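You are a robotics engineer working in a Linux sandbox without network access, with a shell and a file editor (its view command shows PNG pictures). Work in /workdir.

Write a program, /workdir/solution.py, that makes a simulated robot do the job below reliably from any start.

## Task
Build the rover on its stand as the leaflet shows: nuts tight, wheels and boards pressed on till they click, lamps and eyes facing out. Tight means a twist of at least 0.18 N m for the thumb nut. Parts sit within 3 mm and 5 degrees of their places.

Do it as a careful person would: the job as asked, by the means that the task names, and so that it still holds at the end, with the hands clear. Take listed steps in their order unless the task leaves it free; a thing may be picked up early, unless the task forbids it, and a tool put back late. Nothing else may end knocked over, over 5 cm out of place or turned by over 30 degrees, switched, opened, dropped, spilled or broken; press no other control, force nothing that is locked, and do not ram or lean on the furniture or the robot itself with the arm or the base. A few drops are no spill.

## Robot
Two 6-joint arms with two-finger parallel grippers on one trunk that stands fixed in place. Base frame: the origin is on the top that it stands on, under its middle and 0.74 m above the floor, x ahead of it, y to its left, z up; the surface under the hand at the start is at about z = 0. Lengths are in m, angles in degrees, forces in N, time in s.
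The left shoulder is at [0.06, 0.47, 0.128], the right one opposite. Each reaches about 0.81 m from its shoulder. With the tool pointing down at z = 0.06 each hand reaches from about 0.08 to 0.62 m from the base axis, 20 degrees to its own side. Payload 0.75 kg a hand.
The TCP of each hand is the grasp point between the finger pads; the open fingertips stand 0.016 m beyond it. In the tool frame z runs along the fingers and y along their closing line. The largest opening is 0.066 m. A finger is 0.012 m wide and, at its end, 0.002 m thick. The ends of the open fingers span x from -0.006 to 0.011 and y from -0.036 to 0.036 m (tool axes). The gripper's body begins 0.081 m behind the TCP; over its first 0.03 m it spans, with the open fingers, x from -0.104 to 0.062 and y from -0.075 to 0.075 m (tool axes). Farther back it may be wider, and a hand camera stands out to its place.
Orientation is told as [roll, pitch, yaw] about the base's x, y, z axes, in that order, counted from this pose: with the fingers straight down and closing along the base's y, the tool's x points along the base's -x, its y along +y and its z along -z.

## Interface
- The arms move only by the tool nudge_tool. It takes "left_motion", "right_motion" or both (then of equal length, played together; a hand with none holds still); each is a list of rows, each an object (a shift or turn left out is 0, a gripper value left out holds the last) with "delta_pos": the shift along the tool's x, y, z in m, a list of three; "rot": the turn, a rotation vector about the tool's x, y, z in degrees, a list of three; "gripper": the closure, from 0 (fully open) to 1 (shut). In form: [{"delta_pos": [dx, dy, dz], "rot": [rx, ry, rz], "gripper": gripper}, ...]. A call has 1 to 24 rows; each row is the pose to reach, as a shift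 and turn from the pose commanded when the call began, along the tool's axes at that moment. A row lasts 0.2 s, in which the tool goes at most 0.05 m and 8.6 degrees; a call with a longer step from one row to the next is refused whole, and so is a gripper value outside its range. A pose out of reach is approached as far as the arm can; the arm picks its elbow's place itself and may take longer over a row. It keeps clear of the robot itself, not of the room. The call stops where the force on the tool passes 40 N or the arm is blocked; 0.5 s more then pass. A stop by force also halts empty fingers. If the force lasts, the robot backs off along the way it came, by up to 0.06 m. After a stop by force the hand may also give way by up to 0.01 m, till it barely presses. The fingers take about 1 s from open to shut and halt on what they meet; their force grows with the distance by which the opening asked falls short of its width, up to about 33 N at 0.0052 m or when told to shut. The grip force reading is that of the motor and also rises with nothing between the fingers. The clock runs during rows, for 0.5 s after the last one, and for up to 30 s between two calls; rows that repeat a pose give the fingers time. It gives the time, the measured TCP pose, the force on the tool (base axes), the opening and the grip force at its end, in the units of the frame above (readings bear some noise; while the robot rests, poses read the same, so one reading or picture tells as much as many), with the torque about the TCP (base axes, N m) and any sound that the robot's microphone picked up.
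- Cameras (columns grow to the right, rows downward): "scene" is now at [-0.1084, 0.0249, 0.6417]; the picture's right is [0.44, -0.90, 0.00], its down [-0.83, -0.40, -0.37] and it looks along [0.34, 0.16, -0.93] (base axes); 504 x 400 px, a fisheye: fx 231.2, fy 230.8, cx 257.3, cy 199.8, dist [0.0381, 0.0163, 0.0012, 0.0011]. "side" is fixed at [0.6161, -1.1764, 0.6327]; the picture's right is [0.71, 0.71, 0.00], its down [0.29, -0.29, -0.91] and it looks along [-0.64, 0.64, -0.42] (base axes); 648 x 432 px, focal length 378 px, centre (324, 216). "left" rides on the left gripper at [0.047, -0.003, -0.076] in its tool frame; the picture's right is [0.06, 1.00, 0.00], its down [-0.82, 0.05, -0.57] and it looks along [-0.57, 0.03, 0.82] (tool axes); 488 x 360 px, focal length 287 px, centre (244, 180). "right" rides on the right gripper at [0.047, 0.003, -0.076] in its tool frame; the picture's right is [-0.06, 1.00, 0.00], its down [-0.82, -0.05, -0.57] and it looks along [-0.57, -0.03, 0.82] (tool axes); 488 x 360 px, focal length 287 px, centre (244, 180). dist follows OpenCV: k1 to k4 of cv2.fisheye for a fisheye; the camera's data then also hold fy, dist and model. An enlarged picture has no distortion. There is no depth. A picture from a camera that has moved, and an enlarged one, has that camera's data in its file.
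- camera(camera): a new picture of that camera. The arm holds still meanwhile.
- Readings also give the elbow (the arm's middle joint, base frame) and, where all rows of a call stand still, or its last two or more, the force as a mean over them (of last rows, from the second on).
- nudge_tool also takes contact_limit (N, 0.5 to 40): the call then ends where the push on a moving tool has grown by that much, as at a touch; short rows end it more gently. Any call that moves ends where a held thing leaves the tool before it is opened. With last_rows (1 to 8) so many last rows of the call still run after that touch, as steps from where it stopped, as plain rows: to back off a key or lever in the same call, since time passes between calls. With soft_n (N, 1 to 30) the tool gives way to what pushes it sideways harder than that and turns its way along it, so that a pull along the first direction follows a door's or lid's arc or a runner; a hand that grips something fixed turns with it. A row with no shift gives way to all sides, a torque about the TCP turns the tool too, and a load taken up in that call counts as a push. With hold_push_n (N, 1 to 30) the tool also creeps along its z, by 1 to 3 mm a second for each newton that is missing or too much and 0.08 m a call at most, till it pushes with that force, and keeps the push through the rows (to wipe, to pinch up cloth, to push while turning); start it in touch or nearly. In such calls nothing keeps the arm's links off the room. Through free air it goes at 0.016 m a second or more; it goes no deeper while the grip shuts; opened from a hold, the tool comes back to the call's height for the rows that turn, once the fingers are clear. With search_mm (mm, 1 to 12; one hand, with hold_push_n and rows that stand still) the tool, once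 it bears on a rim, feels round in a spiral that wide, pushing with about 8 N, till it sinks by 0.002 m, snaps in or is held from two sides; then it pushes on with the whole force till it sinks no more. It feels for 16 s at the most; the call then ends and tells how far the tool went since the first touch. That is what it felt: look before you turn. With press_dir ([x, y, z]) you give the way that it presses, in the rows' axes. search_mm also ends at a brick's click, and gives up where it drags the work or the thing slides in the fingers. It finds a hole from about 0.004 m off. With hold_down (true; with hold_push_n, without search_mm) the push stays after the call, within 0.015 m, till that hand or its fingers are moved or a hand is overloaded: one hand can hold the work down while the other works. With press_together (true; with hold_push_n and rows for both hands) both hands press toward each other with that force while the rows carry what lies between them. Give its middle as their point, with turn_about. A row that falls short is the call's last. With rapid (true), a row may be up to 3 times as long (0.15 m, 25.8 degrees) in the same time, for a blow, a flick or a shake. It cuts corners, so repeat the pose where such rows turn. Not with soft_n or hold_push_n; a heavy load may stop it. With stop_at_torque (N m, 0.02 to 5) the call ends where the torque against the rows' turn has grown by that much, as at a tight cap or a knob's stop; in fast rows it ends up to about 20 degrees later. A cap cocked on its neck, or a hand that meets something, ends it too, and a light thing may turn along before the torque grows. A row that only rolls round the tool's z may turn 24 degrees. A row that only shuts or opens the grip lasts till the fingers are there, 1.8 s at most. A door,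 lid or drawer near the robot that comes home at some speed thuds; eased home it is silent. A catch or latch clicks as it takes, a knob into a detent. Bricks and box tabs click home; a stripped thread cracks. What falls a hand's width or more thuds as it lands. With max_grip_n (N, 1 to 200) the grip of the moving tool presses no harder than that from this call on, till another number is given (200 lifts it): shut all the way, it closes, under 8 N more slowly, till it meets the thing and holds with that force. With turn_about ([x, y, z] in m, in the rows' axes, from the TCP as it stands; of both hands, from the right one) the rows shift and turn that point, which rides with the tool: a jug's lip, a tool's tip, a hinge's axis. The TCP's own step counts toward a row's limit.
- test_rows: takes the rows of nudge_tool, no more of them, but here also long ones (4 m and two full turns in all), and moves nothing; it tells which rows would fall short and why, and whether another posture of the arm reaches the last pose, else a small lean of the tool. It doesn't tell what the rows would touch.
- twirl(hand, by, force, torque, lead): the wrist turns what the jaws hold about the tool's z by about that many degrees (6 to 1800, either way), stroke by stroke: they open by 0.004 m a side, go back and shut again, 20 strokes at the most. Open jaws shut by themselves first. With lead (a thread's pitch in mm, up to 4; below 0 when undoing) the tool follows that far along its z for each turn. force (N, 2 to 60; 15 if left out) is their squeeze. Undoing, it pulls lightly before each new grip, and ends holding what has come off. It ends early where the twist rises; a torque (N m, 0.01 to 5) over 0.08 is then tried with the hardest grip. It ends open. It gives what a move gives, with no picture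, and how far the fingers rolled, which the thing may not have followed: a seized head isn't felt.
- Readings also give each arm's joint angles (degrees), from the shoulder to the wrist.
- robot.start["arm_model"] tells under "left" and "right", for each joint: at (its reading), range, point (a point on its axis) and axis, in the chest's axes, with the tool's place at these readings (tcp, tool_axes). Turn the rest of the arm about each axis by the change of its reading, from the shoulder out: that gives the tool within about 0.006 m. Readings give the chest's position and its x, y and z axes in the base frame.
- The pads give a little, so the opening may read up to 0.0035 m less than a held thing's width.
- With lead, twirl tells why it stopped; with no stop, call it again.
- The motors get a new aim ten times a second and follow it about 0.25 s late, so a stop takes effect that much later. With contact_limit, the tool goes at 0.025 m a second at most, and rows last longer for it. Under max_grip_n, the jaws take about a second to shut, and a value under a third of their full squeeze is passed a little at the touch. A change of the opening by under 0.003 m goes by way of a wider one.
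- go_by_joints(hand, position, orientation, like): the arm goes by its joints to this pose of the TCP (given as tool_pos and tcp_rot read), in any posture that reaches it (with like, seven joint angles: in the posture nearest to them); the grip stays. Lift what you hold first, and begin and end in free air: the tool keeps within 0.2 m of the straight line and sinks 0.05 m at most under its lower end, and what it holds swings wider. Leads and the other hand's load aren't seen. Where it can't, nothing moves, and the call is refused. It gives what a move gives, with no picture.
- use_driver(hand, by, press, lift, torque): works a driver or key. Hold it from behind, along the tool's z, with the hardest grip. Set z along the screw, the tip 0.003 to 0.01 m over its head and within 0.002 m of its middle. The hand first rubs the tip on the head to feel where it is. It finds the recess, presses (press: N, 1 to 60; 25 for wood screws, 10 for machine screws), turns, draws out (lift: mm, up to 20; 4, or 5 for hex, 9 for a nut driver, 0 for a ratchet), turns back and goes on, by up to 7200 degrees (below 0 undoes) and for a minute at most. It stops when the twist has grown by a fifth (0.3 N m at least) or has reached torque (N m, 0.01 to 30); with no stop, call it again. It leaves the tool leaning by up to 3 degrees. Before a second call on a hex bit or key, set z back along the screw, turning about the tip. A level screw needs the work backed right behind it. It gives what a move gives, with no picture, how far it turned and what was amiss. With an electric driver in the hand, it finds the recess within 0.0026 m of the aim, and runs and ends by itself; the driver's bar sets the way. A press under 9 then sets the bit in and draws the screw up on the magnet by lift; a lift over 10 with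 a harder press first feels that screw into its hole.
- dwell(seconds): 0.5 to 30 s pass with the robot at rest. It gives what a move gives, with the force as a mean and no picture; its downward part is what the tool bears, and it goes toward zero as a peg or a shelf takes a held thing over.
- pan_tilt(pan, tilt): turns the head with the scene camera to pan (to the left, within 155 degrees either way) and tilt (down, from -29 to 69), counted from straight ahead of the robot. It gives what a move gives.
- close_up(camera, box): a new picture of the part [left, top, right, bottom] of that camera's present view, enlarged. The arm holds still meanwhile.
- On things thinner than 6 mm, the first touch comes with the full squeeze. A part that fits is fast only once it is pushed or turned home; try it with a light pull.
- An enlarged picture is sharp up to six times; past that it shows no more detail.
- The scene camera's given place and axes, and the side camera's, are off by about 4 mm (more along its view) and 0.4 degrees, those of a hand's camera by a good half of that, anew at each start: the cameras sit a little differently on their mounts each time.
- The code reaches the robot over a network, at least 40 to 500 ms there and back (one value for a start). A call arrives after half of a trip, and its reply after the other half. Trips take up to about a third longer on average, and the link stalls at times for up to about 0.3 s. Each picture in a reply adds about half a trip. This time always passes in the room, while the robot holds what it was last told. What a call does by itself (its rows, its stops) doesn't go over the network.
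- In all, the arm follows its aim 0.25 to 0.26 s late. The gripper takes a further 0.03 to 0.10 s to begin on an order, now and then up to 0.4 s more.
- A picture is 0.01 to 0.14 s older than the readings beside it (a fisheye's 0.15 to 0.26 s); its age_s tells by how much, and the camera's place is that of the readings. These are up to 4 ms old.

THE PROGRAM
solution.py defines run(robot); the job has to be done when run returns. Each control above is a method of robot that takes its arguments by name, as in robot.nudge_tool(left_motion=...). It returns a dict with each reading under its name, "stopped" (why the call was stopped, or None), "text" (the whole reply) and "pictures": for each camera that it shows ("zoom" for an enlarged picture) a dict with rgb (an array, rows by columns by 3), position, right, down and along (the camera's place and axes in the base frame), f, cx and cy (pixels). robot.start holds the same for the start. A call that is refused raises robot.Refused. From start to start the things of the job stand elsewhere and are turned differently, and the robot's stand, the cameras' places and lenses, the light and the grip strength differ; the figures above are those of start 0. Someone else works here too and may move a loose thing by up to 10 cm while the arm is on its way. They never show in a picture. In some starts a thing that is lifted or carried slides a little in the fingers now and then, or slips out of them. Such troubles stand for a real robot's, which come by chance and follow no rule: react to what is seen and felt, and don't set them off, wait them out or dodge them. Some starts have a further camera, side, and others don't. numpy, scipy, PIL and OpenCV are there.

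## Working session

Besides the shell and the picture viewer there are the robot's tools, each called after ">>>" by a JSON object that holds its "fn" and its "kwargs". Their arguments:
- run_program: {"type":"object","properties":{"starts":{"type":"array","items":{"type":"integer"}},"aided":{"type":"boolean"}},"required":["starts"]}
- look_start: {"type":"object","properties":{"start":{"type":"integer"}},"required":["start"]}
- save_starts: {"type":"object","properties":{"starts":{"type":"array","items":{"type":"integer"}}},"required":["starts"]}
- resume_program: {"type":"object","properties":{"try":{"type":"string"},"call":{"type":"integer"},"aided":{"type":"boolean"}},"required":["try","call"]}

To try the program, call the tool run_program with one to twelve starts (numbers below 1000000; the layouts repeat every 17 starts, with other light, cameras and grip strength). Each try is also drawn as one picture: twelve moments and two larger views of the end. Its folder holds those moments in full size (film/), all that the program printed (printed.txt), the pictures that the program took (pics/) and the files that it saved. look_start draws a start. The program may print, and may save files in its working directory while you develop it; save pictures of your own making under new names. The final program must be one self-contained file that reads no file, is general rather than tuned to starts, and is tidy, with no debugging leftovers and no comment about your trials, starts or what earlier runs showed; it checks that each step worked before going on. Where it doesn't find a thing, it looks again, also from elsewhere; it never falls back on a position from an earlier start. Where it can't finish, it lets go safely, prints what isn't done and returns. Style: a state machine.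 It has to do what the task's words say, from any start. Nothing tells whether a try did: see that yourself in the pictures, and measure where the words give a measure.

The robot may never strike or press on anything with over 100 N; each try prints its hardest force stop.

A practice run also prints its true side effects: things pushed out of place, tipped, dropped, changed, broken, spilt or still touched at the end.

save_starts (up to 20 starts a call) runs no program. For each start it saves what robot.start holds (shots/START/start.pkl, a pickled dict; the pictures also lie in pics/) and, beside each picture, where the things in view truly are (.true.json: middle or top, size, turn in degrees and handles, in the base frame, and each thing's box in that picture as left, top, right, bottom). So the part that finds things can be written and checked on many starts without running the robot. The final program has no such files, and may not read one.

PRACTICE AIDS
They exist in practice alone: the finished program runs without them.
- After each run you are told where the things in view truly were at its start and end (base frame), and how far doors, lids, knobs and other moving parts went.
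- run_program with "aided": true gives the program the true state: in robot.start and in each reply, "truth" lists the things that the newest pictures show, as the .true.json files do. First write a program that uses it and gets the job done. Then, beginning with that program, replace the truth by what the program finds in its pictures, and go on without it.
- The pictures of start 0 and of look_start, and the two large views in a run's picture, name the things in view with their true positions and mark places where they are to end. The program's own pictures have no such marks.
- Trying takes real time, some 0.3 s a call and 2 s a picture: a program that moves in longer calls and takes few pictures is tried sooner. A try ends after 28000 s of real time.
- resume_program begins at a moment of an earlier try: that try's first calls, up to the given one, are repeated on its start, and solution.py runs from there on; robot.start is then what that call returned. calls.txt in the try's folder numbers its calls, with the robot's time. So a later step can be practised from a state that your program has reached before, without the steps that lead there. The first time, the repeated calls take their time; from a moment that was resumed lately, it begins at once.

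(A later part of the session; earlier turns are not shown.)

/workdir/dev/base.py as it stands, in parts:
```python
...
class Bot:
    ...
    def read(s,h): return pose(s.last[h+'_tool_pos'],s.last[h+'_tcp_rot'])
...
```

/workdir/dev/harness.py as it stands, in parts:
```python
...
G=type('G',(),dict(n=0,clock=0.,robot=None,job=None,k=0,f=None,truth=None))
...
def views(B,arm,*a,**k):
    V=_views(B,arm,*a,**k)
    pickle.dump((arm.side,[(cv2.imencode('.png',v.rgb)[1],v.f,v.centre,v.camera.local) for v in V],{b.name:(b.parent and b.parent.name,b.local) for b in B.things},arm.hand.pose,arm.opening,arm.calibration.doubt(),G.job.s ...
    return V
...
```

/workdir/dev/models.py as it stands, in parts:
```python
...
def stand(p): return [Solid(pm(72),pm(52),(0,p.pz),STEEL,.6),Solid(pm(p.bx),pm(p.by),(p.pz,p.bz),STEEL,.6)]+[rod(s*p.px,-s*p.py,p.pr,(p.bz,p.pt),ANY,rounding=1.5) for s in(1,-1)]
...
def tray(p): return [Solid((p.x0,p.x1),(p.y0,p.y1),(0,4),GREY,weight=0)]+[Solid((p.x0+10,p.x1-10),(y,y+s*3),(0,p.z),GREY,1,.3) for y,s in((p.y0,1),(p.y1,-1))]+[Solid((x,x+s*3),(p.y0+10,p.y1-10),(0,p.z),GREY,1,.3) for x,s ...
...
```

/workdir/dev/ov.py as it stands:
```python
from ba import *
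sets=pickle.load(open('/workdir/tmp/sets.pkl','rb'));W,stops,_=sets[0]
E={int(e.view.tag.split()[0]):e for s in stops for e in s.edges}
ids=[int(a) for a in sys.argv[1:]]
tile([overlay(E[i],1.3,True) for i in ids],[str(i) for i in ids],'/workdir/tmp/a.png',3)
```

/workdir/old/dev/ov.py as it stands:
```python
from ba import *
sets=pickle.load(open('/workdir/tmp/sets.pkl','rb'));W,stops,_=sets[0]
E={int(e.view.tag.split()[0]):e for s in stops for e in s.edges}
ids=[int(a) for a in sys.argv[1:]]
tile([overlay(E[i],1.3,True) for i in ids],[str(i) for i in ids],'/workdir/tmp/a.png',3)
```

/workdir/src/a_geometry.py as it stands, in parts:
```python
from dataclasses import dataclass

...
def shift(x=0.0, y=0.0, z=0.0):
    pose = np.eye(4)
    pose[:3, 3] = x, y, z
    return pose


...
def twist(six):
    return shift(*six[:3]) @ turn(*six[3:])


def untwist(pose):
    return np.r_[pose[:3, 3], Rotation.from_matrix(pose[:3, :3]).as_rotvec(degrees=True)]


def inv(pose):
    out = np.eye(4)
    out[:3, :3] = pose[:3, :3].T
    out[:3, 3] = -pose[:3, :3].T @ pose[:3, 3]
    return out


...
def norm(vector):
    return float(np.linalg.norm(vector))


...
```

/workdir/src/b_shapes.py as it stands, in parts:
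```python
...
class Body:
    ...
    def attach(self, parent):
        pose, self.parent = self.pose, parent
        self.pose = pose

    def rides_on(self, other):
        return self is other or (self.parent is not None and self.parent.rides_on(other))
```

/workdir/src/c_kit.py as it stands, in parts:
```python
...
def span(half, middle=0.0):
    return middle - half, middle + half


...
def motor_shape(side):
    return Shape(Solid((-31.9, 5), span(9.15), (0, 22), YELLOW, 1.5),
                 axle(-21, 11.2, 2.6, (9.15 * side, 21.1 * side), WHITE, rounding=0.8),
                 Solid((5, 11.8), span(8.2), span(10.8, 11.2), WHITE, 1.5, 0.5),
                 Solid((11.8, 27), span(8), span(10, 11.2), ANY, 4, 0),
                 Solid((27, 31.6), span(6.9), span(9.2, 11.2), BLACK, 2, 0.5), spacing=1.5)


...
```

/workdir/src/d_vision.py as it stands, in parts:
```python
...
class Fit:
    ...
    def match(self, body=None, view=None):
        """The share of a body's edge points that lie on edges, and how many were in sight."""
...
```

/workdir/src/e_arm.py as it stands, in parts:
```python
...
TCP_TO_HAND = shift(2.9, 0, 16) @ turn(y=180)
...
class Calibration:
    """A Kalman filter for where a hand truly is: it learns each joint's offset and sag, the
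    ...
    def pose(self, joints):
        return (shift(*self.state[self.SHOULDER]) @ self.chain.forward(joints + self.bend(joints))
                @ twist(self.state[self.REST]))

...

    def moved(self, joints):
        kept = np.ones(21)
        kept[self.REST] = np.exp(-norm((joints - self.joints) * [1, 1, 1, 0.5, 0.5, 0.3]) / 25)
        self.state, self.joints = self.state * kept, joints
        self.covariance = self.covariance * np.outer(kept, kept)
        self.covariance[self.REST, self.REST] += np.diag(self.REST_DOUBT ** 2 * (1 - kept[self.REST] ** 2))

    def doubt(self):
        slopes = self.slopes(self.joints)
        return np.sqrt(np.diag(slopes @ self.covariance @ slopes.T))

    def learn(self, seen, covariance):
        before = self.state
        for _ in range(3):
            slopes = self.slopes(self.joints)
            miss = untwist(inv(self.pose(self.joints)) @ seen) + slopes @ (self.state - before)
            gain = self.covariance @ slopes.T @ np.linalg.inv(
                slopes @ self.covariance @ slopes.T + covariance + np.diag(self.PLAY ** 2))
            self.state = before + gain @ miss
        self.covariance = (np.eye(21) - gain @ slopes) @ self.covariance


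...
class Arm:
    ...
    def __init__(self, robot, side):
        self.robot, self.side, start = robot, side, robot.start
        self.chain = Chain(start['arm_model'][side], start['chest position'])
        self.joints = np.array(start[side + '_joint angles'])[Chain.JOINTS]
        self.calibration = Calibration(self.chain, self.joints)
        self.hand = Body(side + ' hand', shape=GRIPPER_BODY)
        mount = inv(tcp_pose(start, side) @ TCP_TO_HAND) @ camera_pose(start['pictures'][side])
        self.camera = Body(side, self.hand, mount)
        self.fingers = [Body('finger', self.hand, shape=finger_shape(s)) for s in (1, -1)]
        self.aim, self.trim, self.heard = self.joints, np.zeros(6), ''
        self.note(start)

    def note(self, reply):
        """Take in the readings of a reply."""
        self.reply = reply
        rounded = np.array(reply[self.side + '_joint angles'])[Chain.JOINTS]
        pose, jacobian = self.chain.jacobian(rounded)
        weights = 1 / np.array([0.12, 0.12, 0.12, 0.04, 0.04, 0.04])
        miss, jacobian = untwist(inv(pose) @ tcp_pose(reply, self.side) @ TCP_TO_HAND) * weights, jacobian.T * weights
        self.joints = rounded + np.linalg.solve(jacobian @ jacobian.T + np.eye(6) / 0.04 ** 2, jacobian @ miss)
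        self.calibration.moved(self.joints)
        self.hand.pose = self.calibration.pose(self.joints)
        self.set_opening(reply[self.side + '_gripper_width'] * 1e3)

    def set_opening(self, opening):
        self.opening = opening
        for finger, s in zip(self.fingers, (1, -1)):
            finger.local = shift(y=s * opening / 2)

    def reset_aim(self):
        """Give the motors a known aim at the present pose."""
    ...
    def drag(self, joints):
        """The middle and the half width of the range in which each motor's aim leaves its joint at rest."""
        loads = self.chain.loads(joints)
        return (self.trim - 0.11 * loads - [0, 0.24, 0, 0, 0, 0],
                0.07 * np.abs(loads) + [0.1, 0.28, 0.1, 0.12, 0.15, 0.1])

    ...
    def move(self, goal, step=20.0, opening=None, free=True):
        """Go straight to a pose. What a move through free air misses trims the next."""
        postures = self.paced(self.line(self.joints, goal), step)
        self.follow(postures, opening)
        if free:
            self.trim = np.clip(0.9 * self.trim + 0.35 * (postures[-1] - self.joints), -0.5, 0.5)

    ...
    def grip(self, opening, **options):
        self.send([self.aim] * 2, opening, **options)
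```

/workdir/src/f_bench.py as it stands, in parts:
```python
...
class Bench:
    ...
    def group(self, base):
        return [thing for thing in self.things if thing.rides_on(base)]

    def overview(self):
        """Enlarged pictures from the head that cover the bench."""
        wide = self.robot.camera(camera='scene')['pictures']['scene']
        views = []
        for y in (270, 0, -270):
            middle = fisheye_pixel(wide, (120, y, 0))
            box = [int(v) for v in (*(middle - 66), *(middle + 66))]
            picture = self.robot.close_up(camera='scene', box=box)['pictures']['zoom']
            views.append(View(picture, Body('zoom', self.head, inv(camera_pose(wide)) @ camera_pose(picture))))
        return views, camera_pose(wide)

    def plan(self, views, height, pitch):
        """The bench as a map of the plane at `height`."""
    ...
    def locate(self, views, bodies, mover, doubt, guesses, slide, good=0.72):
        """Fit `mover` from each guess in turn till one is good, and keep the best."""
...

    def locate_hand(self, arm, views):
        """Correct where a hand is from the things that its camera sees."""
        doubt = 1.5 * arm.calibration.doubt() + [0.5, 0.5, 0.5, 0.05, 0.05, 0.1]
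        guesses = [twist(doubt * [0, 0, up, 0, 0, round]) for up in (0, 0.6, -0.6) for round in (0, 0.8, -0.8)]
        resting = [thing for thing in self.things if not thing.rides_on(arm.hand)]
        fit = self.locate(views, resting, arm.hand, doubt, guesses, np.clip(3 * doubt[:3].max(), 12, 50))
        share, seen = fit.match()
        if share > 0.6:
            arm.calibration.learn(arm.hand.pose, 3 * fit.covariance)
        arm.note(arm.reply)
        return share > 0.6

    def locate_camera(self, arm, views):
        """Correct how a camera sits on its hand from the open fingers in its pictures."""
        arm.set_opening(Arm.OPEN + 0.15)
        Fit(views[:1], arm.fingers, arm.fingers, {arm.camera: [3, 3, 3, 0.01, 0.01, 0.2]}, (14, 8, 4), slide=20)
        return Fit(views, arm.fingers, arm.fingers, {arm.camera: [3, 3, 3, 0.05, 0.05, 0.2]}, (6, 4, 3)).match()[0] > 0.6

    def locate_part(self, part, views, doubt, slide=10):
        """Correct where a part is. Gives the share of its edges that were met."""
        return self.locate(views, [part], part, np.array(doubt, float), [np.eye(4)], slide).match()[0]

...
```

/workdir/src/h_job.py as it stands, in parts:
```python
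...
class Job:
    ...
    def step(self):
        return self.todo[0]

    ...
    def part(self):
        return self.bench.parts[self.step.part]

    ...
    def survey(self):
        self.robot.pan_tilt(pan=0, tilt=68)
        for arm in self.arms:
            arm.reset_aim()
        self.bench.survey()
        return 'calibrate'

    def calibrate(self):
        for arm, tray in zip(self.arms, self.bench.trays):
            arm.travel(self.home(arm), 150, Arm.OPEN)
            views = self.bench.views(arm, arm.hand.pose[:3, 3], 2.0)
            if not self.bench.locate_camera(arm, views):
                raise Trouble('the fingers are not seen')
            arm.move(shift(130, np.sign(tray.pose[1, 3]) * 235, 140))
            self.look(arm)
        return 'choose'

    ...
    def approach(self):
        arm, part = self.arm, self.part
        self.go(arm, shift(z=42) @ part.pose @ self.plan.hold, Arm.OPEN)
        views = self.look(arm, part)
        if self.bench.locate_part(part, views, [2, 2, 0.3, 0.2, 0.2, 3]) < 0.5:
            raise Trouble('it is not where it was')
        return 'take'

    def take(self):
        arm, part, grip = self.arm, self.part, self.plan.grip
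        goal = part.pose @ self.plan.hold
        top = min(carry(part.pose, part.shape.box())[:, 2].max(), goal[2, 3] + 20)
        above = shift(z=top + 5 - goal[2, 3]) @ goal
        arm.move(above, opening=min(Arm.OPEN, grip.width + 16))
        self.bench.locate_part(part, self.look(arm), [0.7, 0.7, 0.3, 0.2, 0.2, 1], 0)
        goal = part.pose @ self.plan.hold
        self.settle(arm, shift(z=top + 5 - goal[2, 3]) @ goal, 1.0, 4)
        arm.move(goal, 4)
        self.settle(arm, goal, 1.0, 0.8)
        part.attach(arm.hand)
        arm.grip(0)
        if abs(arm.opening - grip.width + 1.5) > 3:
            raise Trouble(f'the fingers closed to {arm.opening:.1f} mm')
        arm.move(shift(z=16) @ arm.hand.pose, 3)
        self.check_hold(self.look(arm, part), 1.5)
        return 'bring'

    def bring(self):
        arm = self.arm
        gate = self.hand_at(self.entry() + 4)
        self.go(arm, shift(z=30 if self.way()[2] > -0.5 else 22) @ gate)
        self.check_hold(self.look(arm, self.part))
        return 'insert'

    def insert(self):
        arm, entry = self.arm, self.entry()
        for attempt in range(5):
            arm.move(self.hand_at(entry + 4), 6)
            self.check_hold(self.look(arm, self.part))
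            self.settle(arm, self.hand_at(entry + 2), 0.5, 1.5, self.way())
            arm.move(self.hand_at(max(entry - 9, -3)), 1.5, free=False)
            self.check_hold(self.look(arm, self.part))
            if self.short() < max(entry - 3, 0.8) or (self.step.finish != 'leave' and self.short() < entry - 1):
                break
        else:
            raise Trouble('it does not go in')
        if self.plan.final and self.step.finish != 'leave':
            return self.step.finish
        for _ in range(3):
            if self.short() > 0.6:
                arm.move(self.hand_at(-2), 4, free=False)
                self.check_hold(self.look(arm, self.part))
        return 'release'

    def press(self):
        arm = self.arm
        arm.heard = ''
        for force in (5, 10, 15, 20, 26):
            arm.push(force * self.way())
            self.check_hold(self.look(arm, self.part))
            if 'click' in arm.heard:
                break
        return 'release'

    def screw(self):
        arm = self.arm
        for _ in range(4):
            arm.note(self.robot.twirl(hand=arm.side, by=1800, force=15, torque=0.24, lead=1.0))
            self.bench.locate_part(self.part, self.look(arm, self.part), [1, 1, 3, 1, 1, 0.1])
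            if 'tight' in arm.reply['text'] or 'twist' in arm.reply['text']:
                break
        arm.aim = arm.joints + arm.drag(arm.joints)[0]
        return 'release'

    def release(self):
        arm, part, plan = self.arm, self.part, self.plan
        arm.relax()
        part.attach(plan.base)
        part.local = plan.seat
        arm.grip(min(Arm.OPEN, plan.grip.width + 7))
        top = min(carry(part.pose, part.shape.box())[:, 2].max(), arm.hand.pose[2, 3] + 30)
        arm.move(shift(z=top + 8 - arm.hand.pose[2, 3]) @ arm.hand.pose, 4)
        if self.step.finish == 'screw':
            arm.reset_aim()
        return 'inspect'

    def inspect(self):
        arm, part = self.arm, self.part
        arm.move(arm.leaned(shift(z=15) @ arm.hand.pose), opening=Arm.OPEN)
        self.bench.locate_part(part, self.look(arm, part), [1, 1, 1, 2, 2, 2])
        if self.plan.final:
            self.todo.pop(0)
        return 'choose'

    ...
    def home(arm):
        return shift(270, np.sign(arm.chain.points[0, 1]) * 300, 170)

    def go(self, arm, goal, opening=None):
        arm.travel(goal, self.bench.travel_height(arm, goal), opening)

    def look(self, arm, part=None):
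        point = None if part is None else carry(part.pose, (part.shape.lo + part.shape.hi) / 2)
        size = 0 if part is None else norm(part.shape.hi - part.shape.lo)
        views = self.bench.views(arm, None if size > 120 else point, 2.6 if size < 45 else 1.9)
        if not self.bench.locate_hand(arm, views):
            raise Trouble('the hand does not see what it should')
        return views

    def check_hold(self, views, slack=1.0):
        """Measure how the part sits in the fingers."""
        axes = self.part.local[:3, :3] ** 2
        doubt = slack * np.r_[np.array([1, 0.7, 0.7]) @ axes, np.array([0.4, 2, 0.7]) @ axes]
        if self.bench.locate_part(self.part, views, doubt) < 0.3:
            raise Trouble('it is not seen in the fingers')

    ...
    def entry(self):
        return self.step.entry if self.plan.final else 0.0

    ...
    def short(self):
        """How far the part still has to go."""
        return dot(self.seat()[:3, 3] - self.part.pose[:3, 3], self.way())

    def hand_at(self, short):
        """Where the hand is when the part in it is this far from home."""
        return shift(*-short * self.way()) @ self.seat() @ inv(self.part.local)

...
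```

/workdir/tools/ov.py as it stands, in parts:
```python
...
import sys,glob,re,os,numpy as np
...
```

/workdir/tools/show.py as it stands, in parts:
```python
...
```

View /workdir/tmp/a.png

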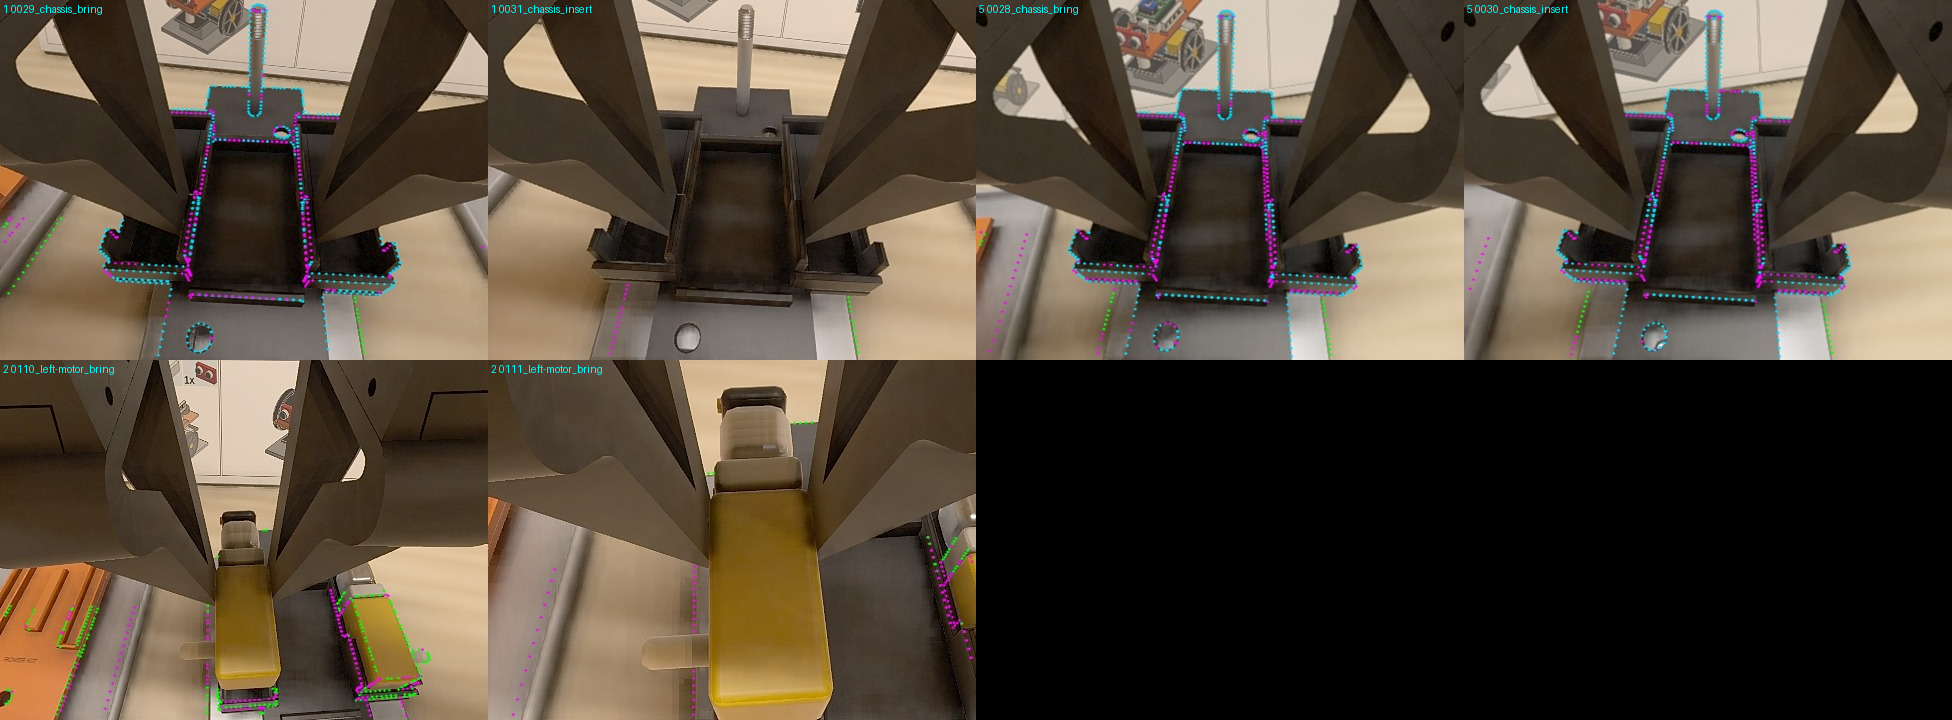

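```bash
cd /workdir && cat runs/011_start0/calls.txt | cut -c1-150 | sed -n '1,12p;146,153p'; python3 - <<'E'
import re
p='src/e_arm.py';s=open(p).read()
s=s.replace('''    def moved(self, joints):
        kept = np.ones(21)
        kept[self.REST] = np.exp(-norm((joints - self.joints) * [1, 1, 1, 0.5, 0.5, 0.3]) / 25)
        self.state, self.joints = self.state * kept, joints
        self.covariance = self.covariance * np.outer(kept, kept)
        self.covariance[self.REST, self.REST] += np.diag(self.REST_DOUBT ** 2 * (1 - kept[self.REST] ** 2))

    def doubt(self):
        slopes = self.slopes(self.joints)
        return np.sqrt(np.diag(slopes @ self.covariance @ slopes.T))

    def learn(self, seen, covariance):
        before = self.state
''','''    def covariance_at(self, joints):
        """The covariance, grown by the way gone since the last look."""
        way = norm((joints - self.joints) * [1, 1, 1, 0.5, 0.5, 0.3])
        return self.covariance + np.diag(np.r_[np.zeros(15), self.REST_DOUBT ** 2 * (1 - np.exp(-way / 20))])

    def doubt(self, joints):
        slopes = self.slopes(joints)
        return np.sqrt(np.diag(slopes @ self.covariance_at(joints) @ slopes.T))

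    def unsettle(self, point, place, angle):
        """Allow for the site being off by about `place`, and turned about `point` by about `angle`."""
        ways = np.zeros((3, 21))
        ways[:2, self.SHOULDER] = place * np.eye(2, 3)
        ways[2, 0] = angle
        ways[2, self.SHOULDER] = np.radians(angle) * np.cross(self.chain.axes[0], self.chain.points[0] - point)
        self.covariance = self.covariance + ways.T @ ways

    def learn(self, joints, seen, covariance):
        before, self.covariance, self.joints = self.state, self.covariance_at(joints), joints
''')
s=s.replace('''        self.calibration.moved(self.joints)
''','')
s=s.replace('''        self.calibration = Calibration(self.chain, self.joints)
''','''        self.calibration, self.sites, self.site = Calibration(self.chain, self.joints), {}, None
''')
s=s.replace('''    def set_opening(self, opening):''','''    def work_at(self, site):
        """From now on, reckon the hand's pose against this tray or stand."""
        if site not in self.sites:
            self.sites[site] = copy.copy(self.calibration)
            self.sites[site].unsettle(site.pose[:3, 3], 3, 1)
        self.site, self.calibration = site, self.sites[site]
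        self.note(self.reply)

    def set_opening(self, opening):''')
open(p,'w').write(s)
p='src/a_geometry.py';s=open(p).read();s=s.replace('from dataclasses','import copy\nfrom dataclasses');open(p,'w').write(s)
p='src/f_bench.py';s=open(p).read()
a=s.index('    def locate_hand');b=s.index('    def locate_camera')
s=s[:a]+'''    def locate_hand(self, arm, views):
        """Correct where a hand is from what its camera sees of its site."""
        doubt = 1.3 * arm.calibration.doubt(arm.joints) + [0.3, 0.3, 0.1, 0.03, 0.03, 0.1]
        guesses = [twist(doubt * [0, 0, up, 0, 0, round]) for up in (0, 0.6, -0.6) for round in (0, 0.8, -0.8)]
        sure = doubt[:3].max() < 1.5
        fit = self.locate(views, self.group(arm.site), arm.hand, doubt, guesses[:1] if sure else guesses,
                          0 if sure else np.clip(4 * doubt[:3].max(), 10, 50))
        share, seen = fit.match()
        if share > 0.5:
            arm.calibration.learn(arm.joints, arm.hand.pose, 3 * fit.covariance)
        arm.note(arm.reply)
        return share > 0.5 or seen < 40

'''+s[b:]
open(p,'w').write(s)
p='src/h_job.py';s=open(p).read()
s=s.replace('''            arm.move(shift(130, np.sign(tray.pose[1, 3]) * 235, 140))
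            self.look(arm)
''','''            arm.work_at(tray)
            arm.move(shift(130, np.sign(tray.pose[1, 3]) * 235, 140))
            self.look(arm)
            arm.work_at(self.bench.stand)
            self.go(arm, self.bench.stand.pose @ shift(-45, 0, 110))
            self.look(arm)
            arm.move(self.bench.stand.pose @ shift(-25, 0, 58))
            self.look(arm)
            if arm is self.arms[1]:
                self.go(arm, self.home(arm))
''')
s=s.replace("for arm, tray in zip(self.arms, self.bench.trays):","for arm, tray in list(zip(self.arms, self.bench.trays))[::-1]:")
s=s.replace('''        self.go(arm, shift(z=42) @ part.pose''','''        arm.work_at(self.bench.site_of(part))
        self.go(arm, shift(z=42) @ part.pose''')
s=s.replace('''        part.attach(arm.hand)
        arm.grip(0)
''','''        arm.grip(0)
        slip = untwist(inv(arm.hand.pose) @ part.pose @ self.plan.hold)
        part.attach(arm.hand)
        part.local = self.held = twist(slip * [1, 0, 1, 0, 1, 0]) @ inv(self.plan.hold)
''')
s=s.replace("self.check_hold(self.look(arm, part), 1.5)","self.check_hold(self.look(arm, part))")
s=s.replace('''        gate = self.hand_at(self.entry() + 4)
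        self.go(arm, shift(z=30 if self.way()[2] > -0.5 else 22) @ gate)
''','''        arm.work_at(self.bench.site_of(self.plan.base))
        gate = self.hand_at(self.entry() + 4)
        aside = shift(-25, 30) if self.step.part in ('chassis', 'deck') else shift()
        self.go(arm, shift(z=30 if self.way()[2] > -0.5 else 18) @ gate @ aside)
''')
s=s.replace('''        doubt = slack * np.r_[np.array([1, 0.7, 0.7]) @ axes, np.array([0.4, 2, 0.7]) @ axes]
        if self.bench.locate_part(self.part, views, doubt) < 0.3:''','''        doubt = slack * np.r_[np.array([0.7, 0.4, 0.15]) @ axes, np.array([0.2, 0.5, 0.5]) @ axes]
        self.part.local = self.held
        if self.bench.locate_part(self.part, views, doubt, 0) < 0.3:''')
a=s.index('    def press(self)');b=s.index('    def screw')
s=s[:a]+'''    def press(self):
        arm = self.arm
        for beyond in (1.5, 3, 5, 7) if self.way()[2] > -0.5 else (4, 8, 13, 18, 23):
            if 'heard' in arm.heard:
                break
            arm.move(self.hand_at(-beyond), 1.5, free=False)
            self.check_hold(self.look(arm, self.part))
        return 'release'

'''+s[b:]
s=s.replace("        for attempt in range(5):\n","        arm.heard = ''\n        for attempt in range(4):\n")
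s=s.replace('''            if self.short() < max(entry - 3, 0.8) or''','''            if self.short() > max(entry - 3, 1.5) and 'heard' not in arm.heard and attempt:
                way = (arm.hand.pose @ inv(TCP_TO_HAND))[:3, :3].T @ self.way()
                arm.note(self.robot.nudge_tool(**{arm.side + '_motion': [{}] * 3}, hold_push_n=9, search_mm=3, press_dir=way.tolist()))
                arm.heard += arm.reply['text']
                arm.aim = arm.joints + arm.drag(arm.joints)[0]
                self.check_hold(self.look(arm, self.part))
            if self.short() < max(entry - 3, 1.5) or''')
s=s.replace('''        for _ in range(3):
            if self.short() > 0.6:''','''        for _ in range(2):
            if self.short() > 1.2:''')
s=s.replace('''        if self.step.finish == 'screw':
            arm.reset_aim()''','''        arm.reset_aim()''')
s=s.replace('''[1, 1, 1, 2, 2, 2])
''','''[1, 1, 0.1, 0.1, 0.1, 2])
''')
open(p,'w').write(s)
p='src/f_bench.py';s=open(p).read()
s=s.replace('''    def overview(self):''','''    def site_of(self, thing):
        return next(site for site in [self.stand, *self.trays] if thing.rides_on(site))

    def overview(self):''')
open(p,'w').write(s)
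p='dev/harness.py';s=open(p).read()
s=s.replace('arm.calibration.doubt()','arm.calibration.doubt(arm.joints)')
s=s.replace("G.job.todo and G.job.step.part,G.truth)","G.job.todo and G.job.step.part,G.truth,arm.site and arm.site.name,arm.joints,arm.calibration.state)")
open(p,'w').write(s)
p='src/c_kit.py';s=open(p).read()
s=s.replace("span(9.15), (0, 22)","span(9.4), (0, 22)").replace("9.15 * side","9.4 * side")
open(p,'w').write(s)
E
cat > solution.py <<'E'
import sys,os
sys.path.insert(0,'/workdir/dev')
import harness
S=int(os.getcwd().split('start')[-1])
def prep(J):
    skip={0:'',1:'motor wheel',2:'motor wheel nut battery',5:'motor wheel nut battery computer board'}.get(S,'').split()
    J.todo=[s for s in J.todo if s.part.split()[-1] not in skip]
def run(robot): harness.go(robot,prep=prep)
E
```

```text
1 1.5 s pan_tilt
2 2.4 s go_by_joints
3 3.3 s go_by_joints
4 3.5 s camera
5 3.8 s close_up
6 4.1 s close_up
7 4.4 s close_up
8 11.6 s nudge_tool
9 11.8 s camera
10 12.1 s close_up
11 15.5 s nudge_tool
12 15.7 s camera
146 172.5 s camera
147 172.8 s close_up
148 175.4 s nudge_tool
149 175.6 s camera
150 175.9 s close_up
151 178.9 s nudge_tool
152 179.1 s camera
153 179.4 s close_up
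```

>>> {"fn": "run_program", "kwargs": {"starts": [0,1,2,5], "aided": true}}

```text
start 0: the program ran to its end; ended at 334 s after 279 calls; force stops 0; side effects: none; picture: runs/012_start0/film.png
truly, at the start (base frame, m): build stand middle [0.198, -0.036, 0.02], turned -124.0 degrees; rover chassis middle [0.183, 0.283, 0.04], turned -98.0 degrees; battery pack middle [0.044, 0.32, 0.019], turned -98.0 degrees; rover deck middle [0.167, 0.181, 0.019], turned -98.0 degrees; range finder middle [0.074, -0.323, 0.018], turned -92.0 degrees; drive motor middle [0.234, -0.275, 0.015], turned -2.0 degrees; deck spacer middle [0.009, 0.246, 0.021], turned -98.0 degrees; light bar middle [0.03, -0.221, 0.013], turned 178.0 degrees; drive motor middle [0.236, -0.213, 0.015], turned -2.0 degrees; deck spacer middle [0.002, 0.195, 0.021], turned -98.0 degrees; light bar middle [0.027, -0.311, 0.013], turned 178.0 degrees; drive wheel middle [0.141, -0.341, 0.034], turned -2.0 degrees; drive wheel middle [0.231, -0.345, 0.034], turned -2.0 degrees; thumb nut middle [0.057, 0.239, 0.011], turned -98.0 degrees; thumb nut middle [0.049, 0.188, 0.011], turned -98.0 degrees; computer module middle [0.148, -0.201, 0.012], turned -92.0 degrees
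truly, at the end (base frame, m): build stand middle [0.198, -0.037, 0.02], turned -125.0 degrees; rover chassis middle [0.201, -0.04, 0.049], turned -125.0 degrees; battery pack middle [0.035, 0.317, 0.019], turned -113.0 degrees; rover deck middle [0.167, 0.182, 0.019], turned -98.0 degrees; range finder middle [0.073, -0.323, 0.018], turned -92.0 degrees; drive motor middle [0.227, -0.013, 0.045], turned -34.0 degrees; light bar middle [0.029, -0.221, 0.013], turned 178.0 degrees; drive motor middle [0.185, -0.073, 0.045], turned -35.0 degrees; deck spacer middle [0.243, -0.069, 0.051], turned -78.0 degrees; light bar middle [0.026, -0.311, 0.013], turned 178.0 degrees; drive wheel middle [0.219, 0.012, 0.045], turned -34.0 degrees; drive wheel middle [0.158, -0.075, 0.045], turned -35.0 degrees; thumb nut middle [0.057, 0.241, 0.011], turned -98.0 degrees; thumb nut middle [0.049, 0.189, 0.011], turned -98.0 degrees; computer module middle [0.148, -0.201, 0.012], turned -92.0 degrees; driver shield middle [0.145, -0.268, 0.012], turned -92.0 degrees
FAILED bring battery Stopped('stopped in row 9 (left hand): the held thing left the tool; the commanded pose is now the measured one')
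real 471 left 11

start 1: the program ran to its end; ended at 326 s after 231 calls; force stops 0; side effects: none; picture: runs/012_start1/film.png
truly, at the start (base frame, m): build stand middle [0.176, -0.01, 0.02], turned -86.0 degrees; rover chassis middle [0.186, 0.279, 0.04], turned -99.0 degrees; battery pack middle [0.047, 0.317, 0.019], turned -99.0 degrees; rover deck middle [0.168, 0.177, 0.019], turned -99.0 degrees; range finder middle [0.077, -0.324, 0.018], turned -81.0 degrees; drive motor middle [0.226, -0.247, 0.015], turned 9.0 degrees; deck spacer middle [0.011, 0.244, 0.021], turned -99.0 degrees; light bar middle [0.015, -0.232, 0.013], turned -171.0 degrees; drive motor middle [0.216, -0.186, 0.015], turned 9.0 degrees; deck spacer middle [0.003, 0.192, 0.021], turned -99.0 degrees; light bar middle [0.029, -0.321, 0.013], turned -171.0 degrees; drive wheel middle [0.147, -0.33, 0.034], turned 9.0 degrees; drive wheel middle [0.236, -0.316, 0.034], turned 9.0 degrees; thumb nut middle [0.059, 0.236, 0.011], turned -99.0 degrees; thumb nut middle [0.051, 0.185, 0.011], turned -99.0 degrees; computer module middle [0.128, -0.19, 0.012], turned -81.0 degrees
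truly, at the end (base frame, m): build stand middle [0.177, -0.007, 0.02], turned -84.0 degrees; rover chassis middle [0.179, -0.007, 0.049], turned -84.0 degrees; battery pack middle [0.176, -0.008, 0.049], turned -84.0 degrees; rover deck middle [0.17, -0.008, 0.074], turned -84.0 degrees; range finder middle [0.077, -0.324, 0.018], turned -81.0 degrees; drive motor middle [0.226, -0.247, 0.015], turned 9.0 degrees; light bar middle [0.015, -0.232, 0.013], turned -171.0 degrees; drive motor middle [0.216, -0.186, 0.015], turned 9.0 degrees; deck spacer middle [0.23, -0.002, 0.051], turned -83.0 degrees; light bar middle [0.029, -0.321, 0.013], turned -171.0 degrees; drive wheel middle [0.147, -0.33, 0.034], turned 9.0 degrees; drive wheel middle [0.236, -0.316, 0.034], turned 9.0 degrees; thumb nut middle [0.059, 0.237, 0.011], turned -99.0 degrees; thumb nut middle [0.23, -0.002, 0.084], turned -23.0 degrees; computer module middle [0.128, -0.19, 0.012], turned -81.0 degrees; driver shield middle [0.138, -0.256, 0.012], turned -81.0 degrees
FAILED inspect rear nut Trouble('the hand does not see what it should')
real 458 left 9

start 2: the program ran to its end; ended at 541 s after 389 calls; force stops 0; side effects: kit range is still touched; picture: runs/012_start2/film.png
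truly, at the start (base frame, m): build stand middle [0.192, 0.02, 0.02], turned -79.0 degrees; rover chassis middle [0.194, 0.277, 0.04], turned -86.0 degrees; battery pack middle [0.05, 0.285, 0.019], turned -86.0 degrees; rover deck middle [0.199, 0.174, 0.019], turned -86.0 degrees; range finder middle [0.075, -0.316, 0.018], turned -93.0 degrees; drive motor middle [0.235, -0.271, 0.015], turned -3.0 degrees; deck spacer middle [0.031, 0.205, 0.021], turned -86.0 degrees; light bar middle [0.032, -0.214, 0.013], turned 177.0 degrees; drive motor middle [0.238, -0.209, 0.015], turned -3.0 degrees; deck spacer middle [0.034, 0.153, 0.021], turned -86.0 degrees; light bar middle [0.028, -0.304, 0.013], turned 177.0 degrees; drive wheel middle [0.142, -0.336, 0.034], turned -3.0 degrees; drive wheel middle [0.232, -0.34, 0.034], turned -3.0 degrees; thumb nut middle [0.079, 0.209, 0.011], turned -86.0 degrees; thumb nut middle [0.082, 0.157, 0.011], turned -86.0 degrees; computer module middle [0.151, -0.195, 0.012], turned -93.0 degrees
truly, at the end (base frame, m): build stand middle [0.192, 0.02, 0.02], turned -79.0 degrees; rover chassis middle [0.195, 0.021, 0.049], turned -79.0 degrees; battery pack middle [0.05, 0.285, 0.019], turned -86.0 degrees; rover deck middle [0.187, 0.02, 0.073], turned -79.0 degrees; range finder middle [0.077, -0.317, 0.018], turned -92.0 degrees; drive motor middle [0.236, -0.271, 0.015], turned -2.0 degrees; deck spacer middle [0.14, 0.011, 0.051], turned -80.0 degrees; light bar middle [0.189, 0.044, 0.08], turned 101.0 degrees; drive motor middle [0.239, -0.209, 0.015], turned -2.0 degrees; deck spacer middle [0.246, 0.031, 0.051], turned -80.0 degrees; light bar middle [0.198, -0.003, 0.08], turned -79.0 degrees; drive wheel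 middle [0.143, -0.336, 0.034], turned -2.0 degrees; drive wheel middle [0.238, -0.341, 0.034], turned -2.0 degrees; thumb nut middle [0.079, 0.209, 0.011], turned -86.0 degrees; thumb nut middle [0.082, 0.157, 0.011], turned -86.0 degrees; computer module middle [0.193, 0.021, 0.08], turned -79.0 degrees
FAILED take range finder Trouble('the fingers closed to 14.1 mm')
real 732 left 1

start 5: the program ran to its end; ended at 20 s after 16 calls; force stops 0; side effects: none; picture: runs/012_start5/film.png
truly, at the start (base frame, m): build stand middle [0.199, 0.023, 0.02], turned -101.0 degrees; rover chassis middle [0.168, 0.283, 0.04], turned -91.0 degrees; battery pack middle [0.025, 0.304, 0.019], turned -91.0 degrees; rover deck middle [0.164, 0.18, 0.019], turned -91.0 degrees; range finder middle [0.078, -0.324, 0.018], turned -89.0 degrees; drive motor middle [0.235, -0.268, 0.015], turned 1.0 degrees; deck spacer middle [-0.001, 0.226, 0.021], turned -91.0 degrees; light bar middle [0.028, -0.225, 0.013], turned -179.0 degrees; drive motor middle [0.234, -0.206, 0.015], turned 1.0 degrees; deck spacer middle [-0.002, 0.174, 0.021], turned -91.0 degrees; light bar middle [0.03, -0.315, 0.013], turned -179.0 degrees; drive wheel middle [0.146, -0.339, 0.034], turned 1.0 degrees; drive wheel middle [0.236, -0.338, 0.034], turned 1.0 degrees; thumb nut middle [0.047, 0.225, 0.011], turned -91.0 degrees; thumb nut middle [0.046, 0.173, 0.011], turned -91.0 degrees; computer module middle [0.145, -0.198, 0.012], turned -89.0 degrees
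truly, at the end (base frame, m): build stand middle [0.133, -0.048, 0.02], turned -103.0 degrees; rover chassis middle [0.168, 0.283, 0.04], turned -91.0 degrees; battery pack middle [0.025, 0.304, 0.019], turned -91.0 degrees; rover deck middle [0.164, 0.18, 0.019], turned -91.0 degrees; range finder middle [0.078, -0.324, 0.018], turned -89.0 degrees; drive motor middle [0.235, -0.268, 0.015], turned 1.0 degrees; deck spacer middle [-0.001, 0.226, 0.021], turned -91.0 degrees; light bar middle [0.028, -0.225, 0.013], turned -179.0 degrees; drive motor middle [0.234, -0.206, 0.015], turned 1.0 degrees; deck spacer middle [-0.002, 0.174, 0.021], turned -91.0 degrees; light bar middle [0.03, -0.315, 0.013], turned -179.0 degrees; drive wheel middle [0.146, -0.339, 0.034], turned 1.0 degrees; drive wheel middle [0.236, -0.338, 0.034], turned 1.0 degrees; thumb nut middle [0.047, 0.225, 0.011], turned -91.0 degrees; thumb nut middle [0.046, 0.173, 0.011], turned -91.0 degrees; computer module middle [0.145, -0.198, 0.012], turned -89.0 degrees
FAILED calibrate chassis Trouble('the hand does not see what it should')
real 31 left 7
```

```bash
cd /workdir && cat > tools/lg.py <<'E'
# usage: lg.py RUN from to [regex]  compact log
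import sys,re
a,b=int(sys.argv[2]),int(sys.argv[3]);pat=sys.argv[4] if len(sys.argv)>4 else ''
for l in open(f'/workdir/runs/{sys.argv[1]}/log.txt'):
    m=re.match(r' *(\d+) +(\d+) (.*)',l)
    if m and a<=int(m[1])<=b and re.search(pat,l):
        t=re.sub(r'fit#\d+ ','',m[3]);t=re.sub(r'-0\.(?=[ \]])','0',t);t=re.sub(r'(\d)\.(?=[ \]])',r'\1',t);t=re.sub(r'(?<![\d])0\.(\d)',r'.\1',t);t=t.replace('[ ','[').replace(' ]',']');t=re.sub(r'(left|right) hand \[','H[',t);t=re.sub(r'move . to \[\S+ \S+ (\S+)\] miss',r'mv z\1',t)
        print(m[1],t)
E
python3 tools/lg.py 012_start0 30 300 '==|>>|!!' | grep -v -E 'choose|inspect|release|take|bring'; python3 tools/lg.py 012_start0 262 300;  python3 tools/lg.py 012_start1 195 300
```

```text
37 == insert chassis 
55 == approach right motor yaw -2>-35 tilt 0 w 18.3 final True
68 == insert right motor 
89 == approach left motor yaw -2>-35 tilt 0 w 18.3 final True
103 == insert left motor 
123 == approach right wheel yaw 88>55 tilt 0 w 59.6 final True
137 == insert right wheel 
143 == press right wheel 
144 >> nudge_tool heard: snap
154 == approach left wheel yaw 88>55 tilt 0 w 59.6 final True
168 == insert left wheel 
179 == press left wheel 
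200 == approach rear spacer yaw -8>10 tilt 0 w 15.9 final True
213 == insert rear spacer 
233 == approach front spacer yaw -8>10 tilt 0 w 15.9 final True
247 == insert front spacer 
267 == approach battery yaw -98>55 tilt 10 w 57.4 final True
279 >> nudge_tool stopped in row 9 (left hand): the held thing left the tool; the commanded pose is now the measured one
279 !! Stopped('stopped in row 9 (left hand): the held thing left the tool; the commanded pose is now the measured one')
262 mv z75 [.4 .5 -1.9 .1 0 .1] F [1 -2 -5]
263 == inspect front spacer 
264 mv z88 [.4 .5 -.4 0 -.1 0] F [0 -3 -5]
266 H[-.4 .3 .1 -.1 .1 -.1] m .79/875 
266 front spacer [-.1 -.2 .1 -.1 0 0] m .97/176 | seat [-.1 -.2 .1 -.1 0 0]
266 == choose battery 
267 == approach battery yaw -98>55 tilt 10 w 57.4 final True
268 mv z61 [.1 .4 .9 .1 -.1 0] F [0 0 3]
270 H[-.7 0 .4 .2 .5 .2] m .82/378 
270 battery [0 0 -.4 .3 0 -.2] m .79/224 
270 == take battery 
271 mv z39 [-.5 -.2 0 -.1 0 -.3] F [0 -2 2]
272 H[-.2 .2 -.3 .3 .1 0] m .85/242 
272 battery [0 -.1 -.2 .2 0 .1] m .81/117 
273 mv z19 [.2 .1 .9 0 0 -.3] F [0 0 4]
274 mv z19 [.1 -.1 -.1 0 -.1 -.1] F [1 -1 3]
275 grip 0 -> 57.4 32.9 went [-.2 -.2 -.4 0 .1 .3]
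276 mv z34 [-.4 -.1 0 -.1 0 0] F [1 -1 -6]
278 H[.2 .1 -.4 .2 -.2 -.1] m .91/118 
278 battery [.2 -.4 0 .3 0 -.1] m .68/244 hold [.6 .2 .5 0 .3 -.1]
278 == bring battery 
279 >> nudge_tool stopped in row 9 (left hand): the held thing left the tool; the commanded pose is now the measured one
279 !! Stopped('stopped in row 9 (left hand): the held thing left the tool; the commanded pose is now the measured one')
195 mv z28 [.8 .7 -.8 .4 0 -.2] F [0 0 -5]
197 H[-.3 -.1 -.3 .1 0 0] m .60/57 
197 rear nut [.1 0 -.1 0 .1 0] m .61/130 hold [-.1 .1 -.2 0 0 0]
197 == bring rear nut 
198 mv z111 [.6 3.8 -6.3 .7 .1 -.1] F [-5 12 -3]
200 H[.5 .1 .4 -.4 -.4 0] m .88/142 
200 rear nut [.1 .1 -.1 0 .1 0] m .61/127 | seat [1.3 3.7 27.1 .5 -.1 -.1] hold [-.1 .1 -.2 0 0 0]
200 == insert rear nut 
201 mv z93 [1.6 0 -2.3 0 -.1 0] F [1 -3 4]
203 H[-.3 0 .3 -.3 -.2 0] m .87/133 
203 rear nut [0 .1 -.1 0 .1 0] m .60/129 | seat [1.3 -.1 12.9 -.1 -.1 0] hold [-.2 .1 -.2 0 0 0]
204 mv z91 [.7 .7 -1.4 .1 -.1 .1] F [2 0 2]
205 mv z91 [-.5 .4 -.5 .1 .2 .1] F [-3 11 -4]
206 mv z91 [.7 -1 1.8 -.2 -.1 0] F [-3 10 -3]
207 mv z91 [-1.1 -.2 -1 .1 0 0] F [2 -5 -1]
208 mv z91 [-1.2 .1 -.7 .1 0 0] F [0 -6 -4]
209 mv z91 [-.7 .1 -.4 .1 .1 0] F [1 -1 -6]
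210 mv z80 [.3 .5 4.2 -.2 -.1 -.1] F [0 -1 10]
212 H[0 .2 .1 -.3 -.2 .1] m .87/131 
212 rear nut [.1 .1 -.1 0 .2 0] m .58/130 | seat [.5 .5 6.2 -.3 -.1 -.1] hold [-.2 .1 -.2 0 0 0]
212 == screw rear nut 
213 >> twirl fingers rolled: 286.0 | strokes: 5 | stopped: the arm has no room for the strokes
215 H[1 -.4 .5 .2 1.2 -.1] m .94/274 
215 rear nut [-.8 0 4.7 -.2 .9 0] m .63/133 | seat [-1 .9 5.4 -.7 .8 115.8] hold [-.9 0 4.6 -.2 1 0]
216 >> twirl fingers rolled: .0 | strokes: 0 | stopped: the grip shut on nothing
218 H[-1.9 1.6 .3 0 -.2 -.1] m .67/387 
218 rear nut [-.3 -2.4 .8 .4 .1 0] m .21/166 | seat [2.7 -3.2 0 1.8 -1.3 -178.9] hold [-1.1 -2.4 5.4 .2 1 0]
219 >> twirl fingers rolled: .0 | strokes: 0 | stopped: the jaws are shut, and hold nothing
221 H[-.2 0 .2 -.1 0 -.2] m .67/384 
221 rear nut [-.6 -.6 2.1 0 .1 0] m .23/167 | seat [3.3 -2.9 2 1.9 -1.4 -179.3] hold [-1.7 -3 7.6 .2 1.1 0]
222 >> twirl fingers rolled: .0 | strokes: 0 | stopped: the jaws are shut, and hold nothing
224 H[0 .1 .1 0 0 -.1] m .68/383 
224 rear nut [0 .1 .1 0 0 0] m .23/166 | seat [3.4 -3 2.1 1.9 -1.4 -179.3] hold [-1.7 -2.9 7.7 .2 1.1 0]
224 == release rear nut 
225 push [0 0 0] went [0 .3 .1 .1 0 0] F [4 -8 4]
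226 grip 33 -> 40.2 27.1 went [-.2 .2 -.2 .1 0 0]
227 mv z92 [.5 -5 -5.8 -1.8 -.4 .5] F [-1 3 -4]
228 == inspect rear nut 
229 mv z101 [-.1 .3 .6 .4 .1 0] F [2 -2 -5]
231 H[2.1 1.6 -1.1 .5 .3 -.9] m .40/686 
231 !! Trouble('the hand does not see what it should')
```

```bash
cd /workdir && python3 tools/ov.py '012_start1:199,203,212,214,217,223,230+012_start0:277' 4 1; python3 tools/lg.py 012_start0 137 199 | grep -v ' H\[' | cut -c1-120
```

```text
137 right wheel [.1 .5 .2 0 0 -.3] m .96/238 | seat [.5 -12.5 28.7 0 -.6 .1] hold [.8 -.1 .6 0 -.1 -.3]
137 == insert right wheel 
138 mv z38 [.1 0 .3 -.2 .4 -.2] F [1 2 4]
140 right wheel [.1 .5 .2 -.1 0 -.3] m .92/262 | seat [-.2 -10.7 .1 -.4 -.1 -.2] hold [.8 -.1 .7 0 -.1 -.3]
141 mv z38 [-2.6 .1 -1.1 -.1 .3 0] F [-2 -10 0]
143 right wheel [.1 .5 .3 -.1 0 -.3] m .95/256 | seat [-.5 -1.2 -.7 -.4 -.2 -.3] hold [.8 -.1 .7 0 0 -.3]
143 == press right wheel 
144 >> nudge_tool heard: snap
144 mv z38 [-1.7 .4 -.7 -.3 .3 0] F [-2 -7 4]
146 right wheel [.1 .5 .3 -.1 0 -.3] m .95/256 | seat [-.5 -.3 -.4 -.3 -.3 -.1] hold [.8 -.1 .7 0 0 -.3]
146 == release right wheel 
147 push [0 0 0] went [.1 -.1 0 0 0 0] F [3 6 3]
148 grip 66.0 -> 65.9 .0 went [.4 .2 0 .1 -.2 0]
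149 mv z75 [-.9 -.4 -2.5 0 0 -.1] F [1 1 -6]
150 == inspect right wheel 
151 mv z89 [-.3 -.4 -1.5 0 .1 -.1] F [0 0 -6]
153 right wheel [-.1 -.1 0 -.1 0 .2] m .93/261 | seat [-.1 -.1 0 -.1 0 .2]
153 == choose left wheel 
154 == approach left wheel yaw 88>55 tilt 0 w 59.6 final True
155 mv z70 [.3 -.6 .7 0 0 .1] F [1 0 6]
157 left wheel [0 .2 -.1 .6 0 0] m .86/215 
157 == take left wheel 
158 mv z53 [-.2 -.8 .2 0 -.1 .2] F [1 1 4]
159 left wheel [0 0 -.2 .1 0 0] m .86/100 
160 mv z28 [.5 -1 1.2 0 -.2 .1] F [0 0 4]
161 mv z28 [-.3 -.4 .2 .1 -.1 .1] F [1 1 4]
162 grip 0 -> 58.6 33.2 went [.6 .6 -.6 -.3 0 -.1]
163 mv z43 [-.7 1 -1.1 .1 .2 -.1] F [1 1 -6]
165 left wheel [-.1 -.4 .2 0 0 -.1] m .87/224 hold [0 -.1 .5 0 0 -.1]
165 == bring left wheel 
166 mv z68 [-.5 .3 -.3 -.1 .3 .2] F [1 2 4]
168 left wheel [-.1 -.3 .2 -.1 0 -.1] m .92/226 | seat [.3 -10.2 30 -.4 .3 0] hold [-.1 -.1 .6 0 -.1 -.1]
168 == insert left wheel 
169 mv z38 [-.7 .7 -1 -.3 -.1 .1] F [0 3 4]
171 left wheel [-.1 -.2 .2 -.1 0 -.1] m .92/227 | seat [.6 -11 -1 -.1 .2 .2] hold [-.1 -.1 .6 0 0 -.1]
172 mv z38 [0 .7 -2.2 -.1 .3 -.1] F [5 16 -2]
173 mv z38 [-.5 .5 -1.8 .2 .3 0] F [6 17 -1]
174 mv z38 [-.5 -.1 -1.4 0 .2 -.1] F [6 16 -2]
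175 mv z38 [-.3 -.2 -.5 0 0 .2] F [0 0 -6]
176 mv z38 [-.1 -.2 .1 0 0 .2] F [0 0 -4]
177 mv z38 [1.3 -.6 -.3 -.1 -.2 .2] F [6 18 -1]
179 left wheel [0 -.2 .1 .1 0 -.1] m .90/176 | seat [-.2 -.3 -.4 .1 .1 .2] hold [-.2 0 .5 0 .2 -.1]
179 == press left wheel 
180 mv z38 [1.1 -.1 .1 .1 -.3 .2] F [7 17 -2]
182 left wheel [-.1 -.3 .2 0 0 -.1] m .91/177 | seat [-.1 .2 .4 -.3 0 .2] hold [0 -.1 .5 0 .1 -.1]
183 mv z38 [2.9 -.1 .8 .1 -.6 .1] F [7 20 -2]
185 left wheel [-.1 -.3 .2 0 0 -.1] m .91/181 | seat [-.1 .2 .9 -.5 -.1 .1] hold [0 -.1 .5 0 0 -.1]
186 mv z38 [4.8 0 1.8 .3 -1.1 .1] F [8 22 -2]
188 left wheel [-.1 -.4 .2 0 0 -.1] m .91/181 | seat [-.1 .3 1.7 -1 -.3 .2] hold [0 -.1 .5 0 0 -.1]
189 mv z38 [5.8 -.6 3 .3 -1.3 .1] F [7 19 -2]
191 left wheel [-.1 -.3 .1 0 0 -.1] m .89/180 | seat [-.4 1 3.3 -1.3 -.2 .2] hold [0 -.1 .5 0 .1 -.1]
191 == release left wheel 
192 push [0 0 0] went [-.2 -.1 .5 0 0 0] F [-1 0 -2]
193 grip 66.0 -> 65.9 .0 went [.1 0 .1 0 0 0]
194 mv z80 [-.3 -.3 -1 -.1 -.1 -.3] F [2 3 -6]
195 == inspect left wheel 
196 mv z94 [0 -.3 -1.1 -.1 .1 -.1] F [0 1 -6]
198 left wheel [0 .1 0 .2 0 .5] m .94/218 | seat [0 .1 0 .2 0 .5]
198 == choose rear spacer 
```

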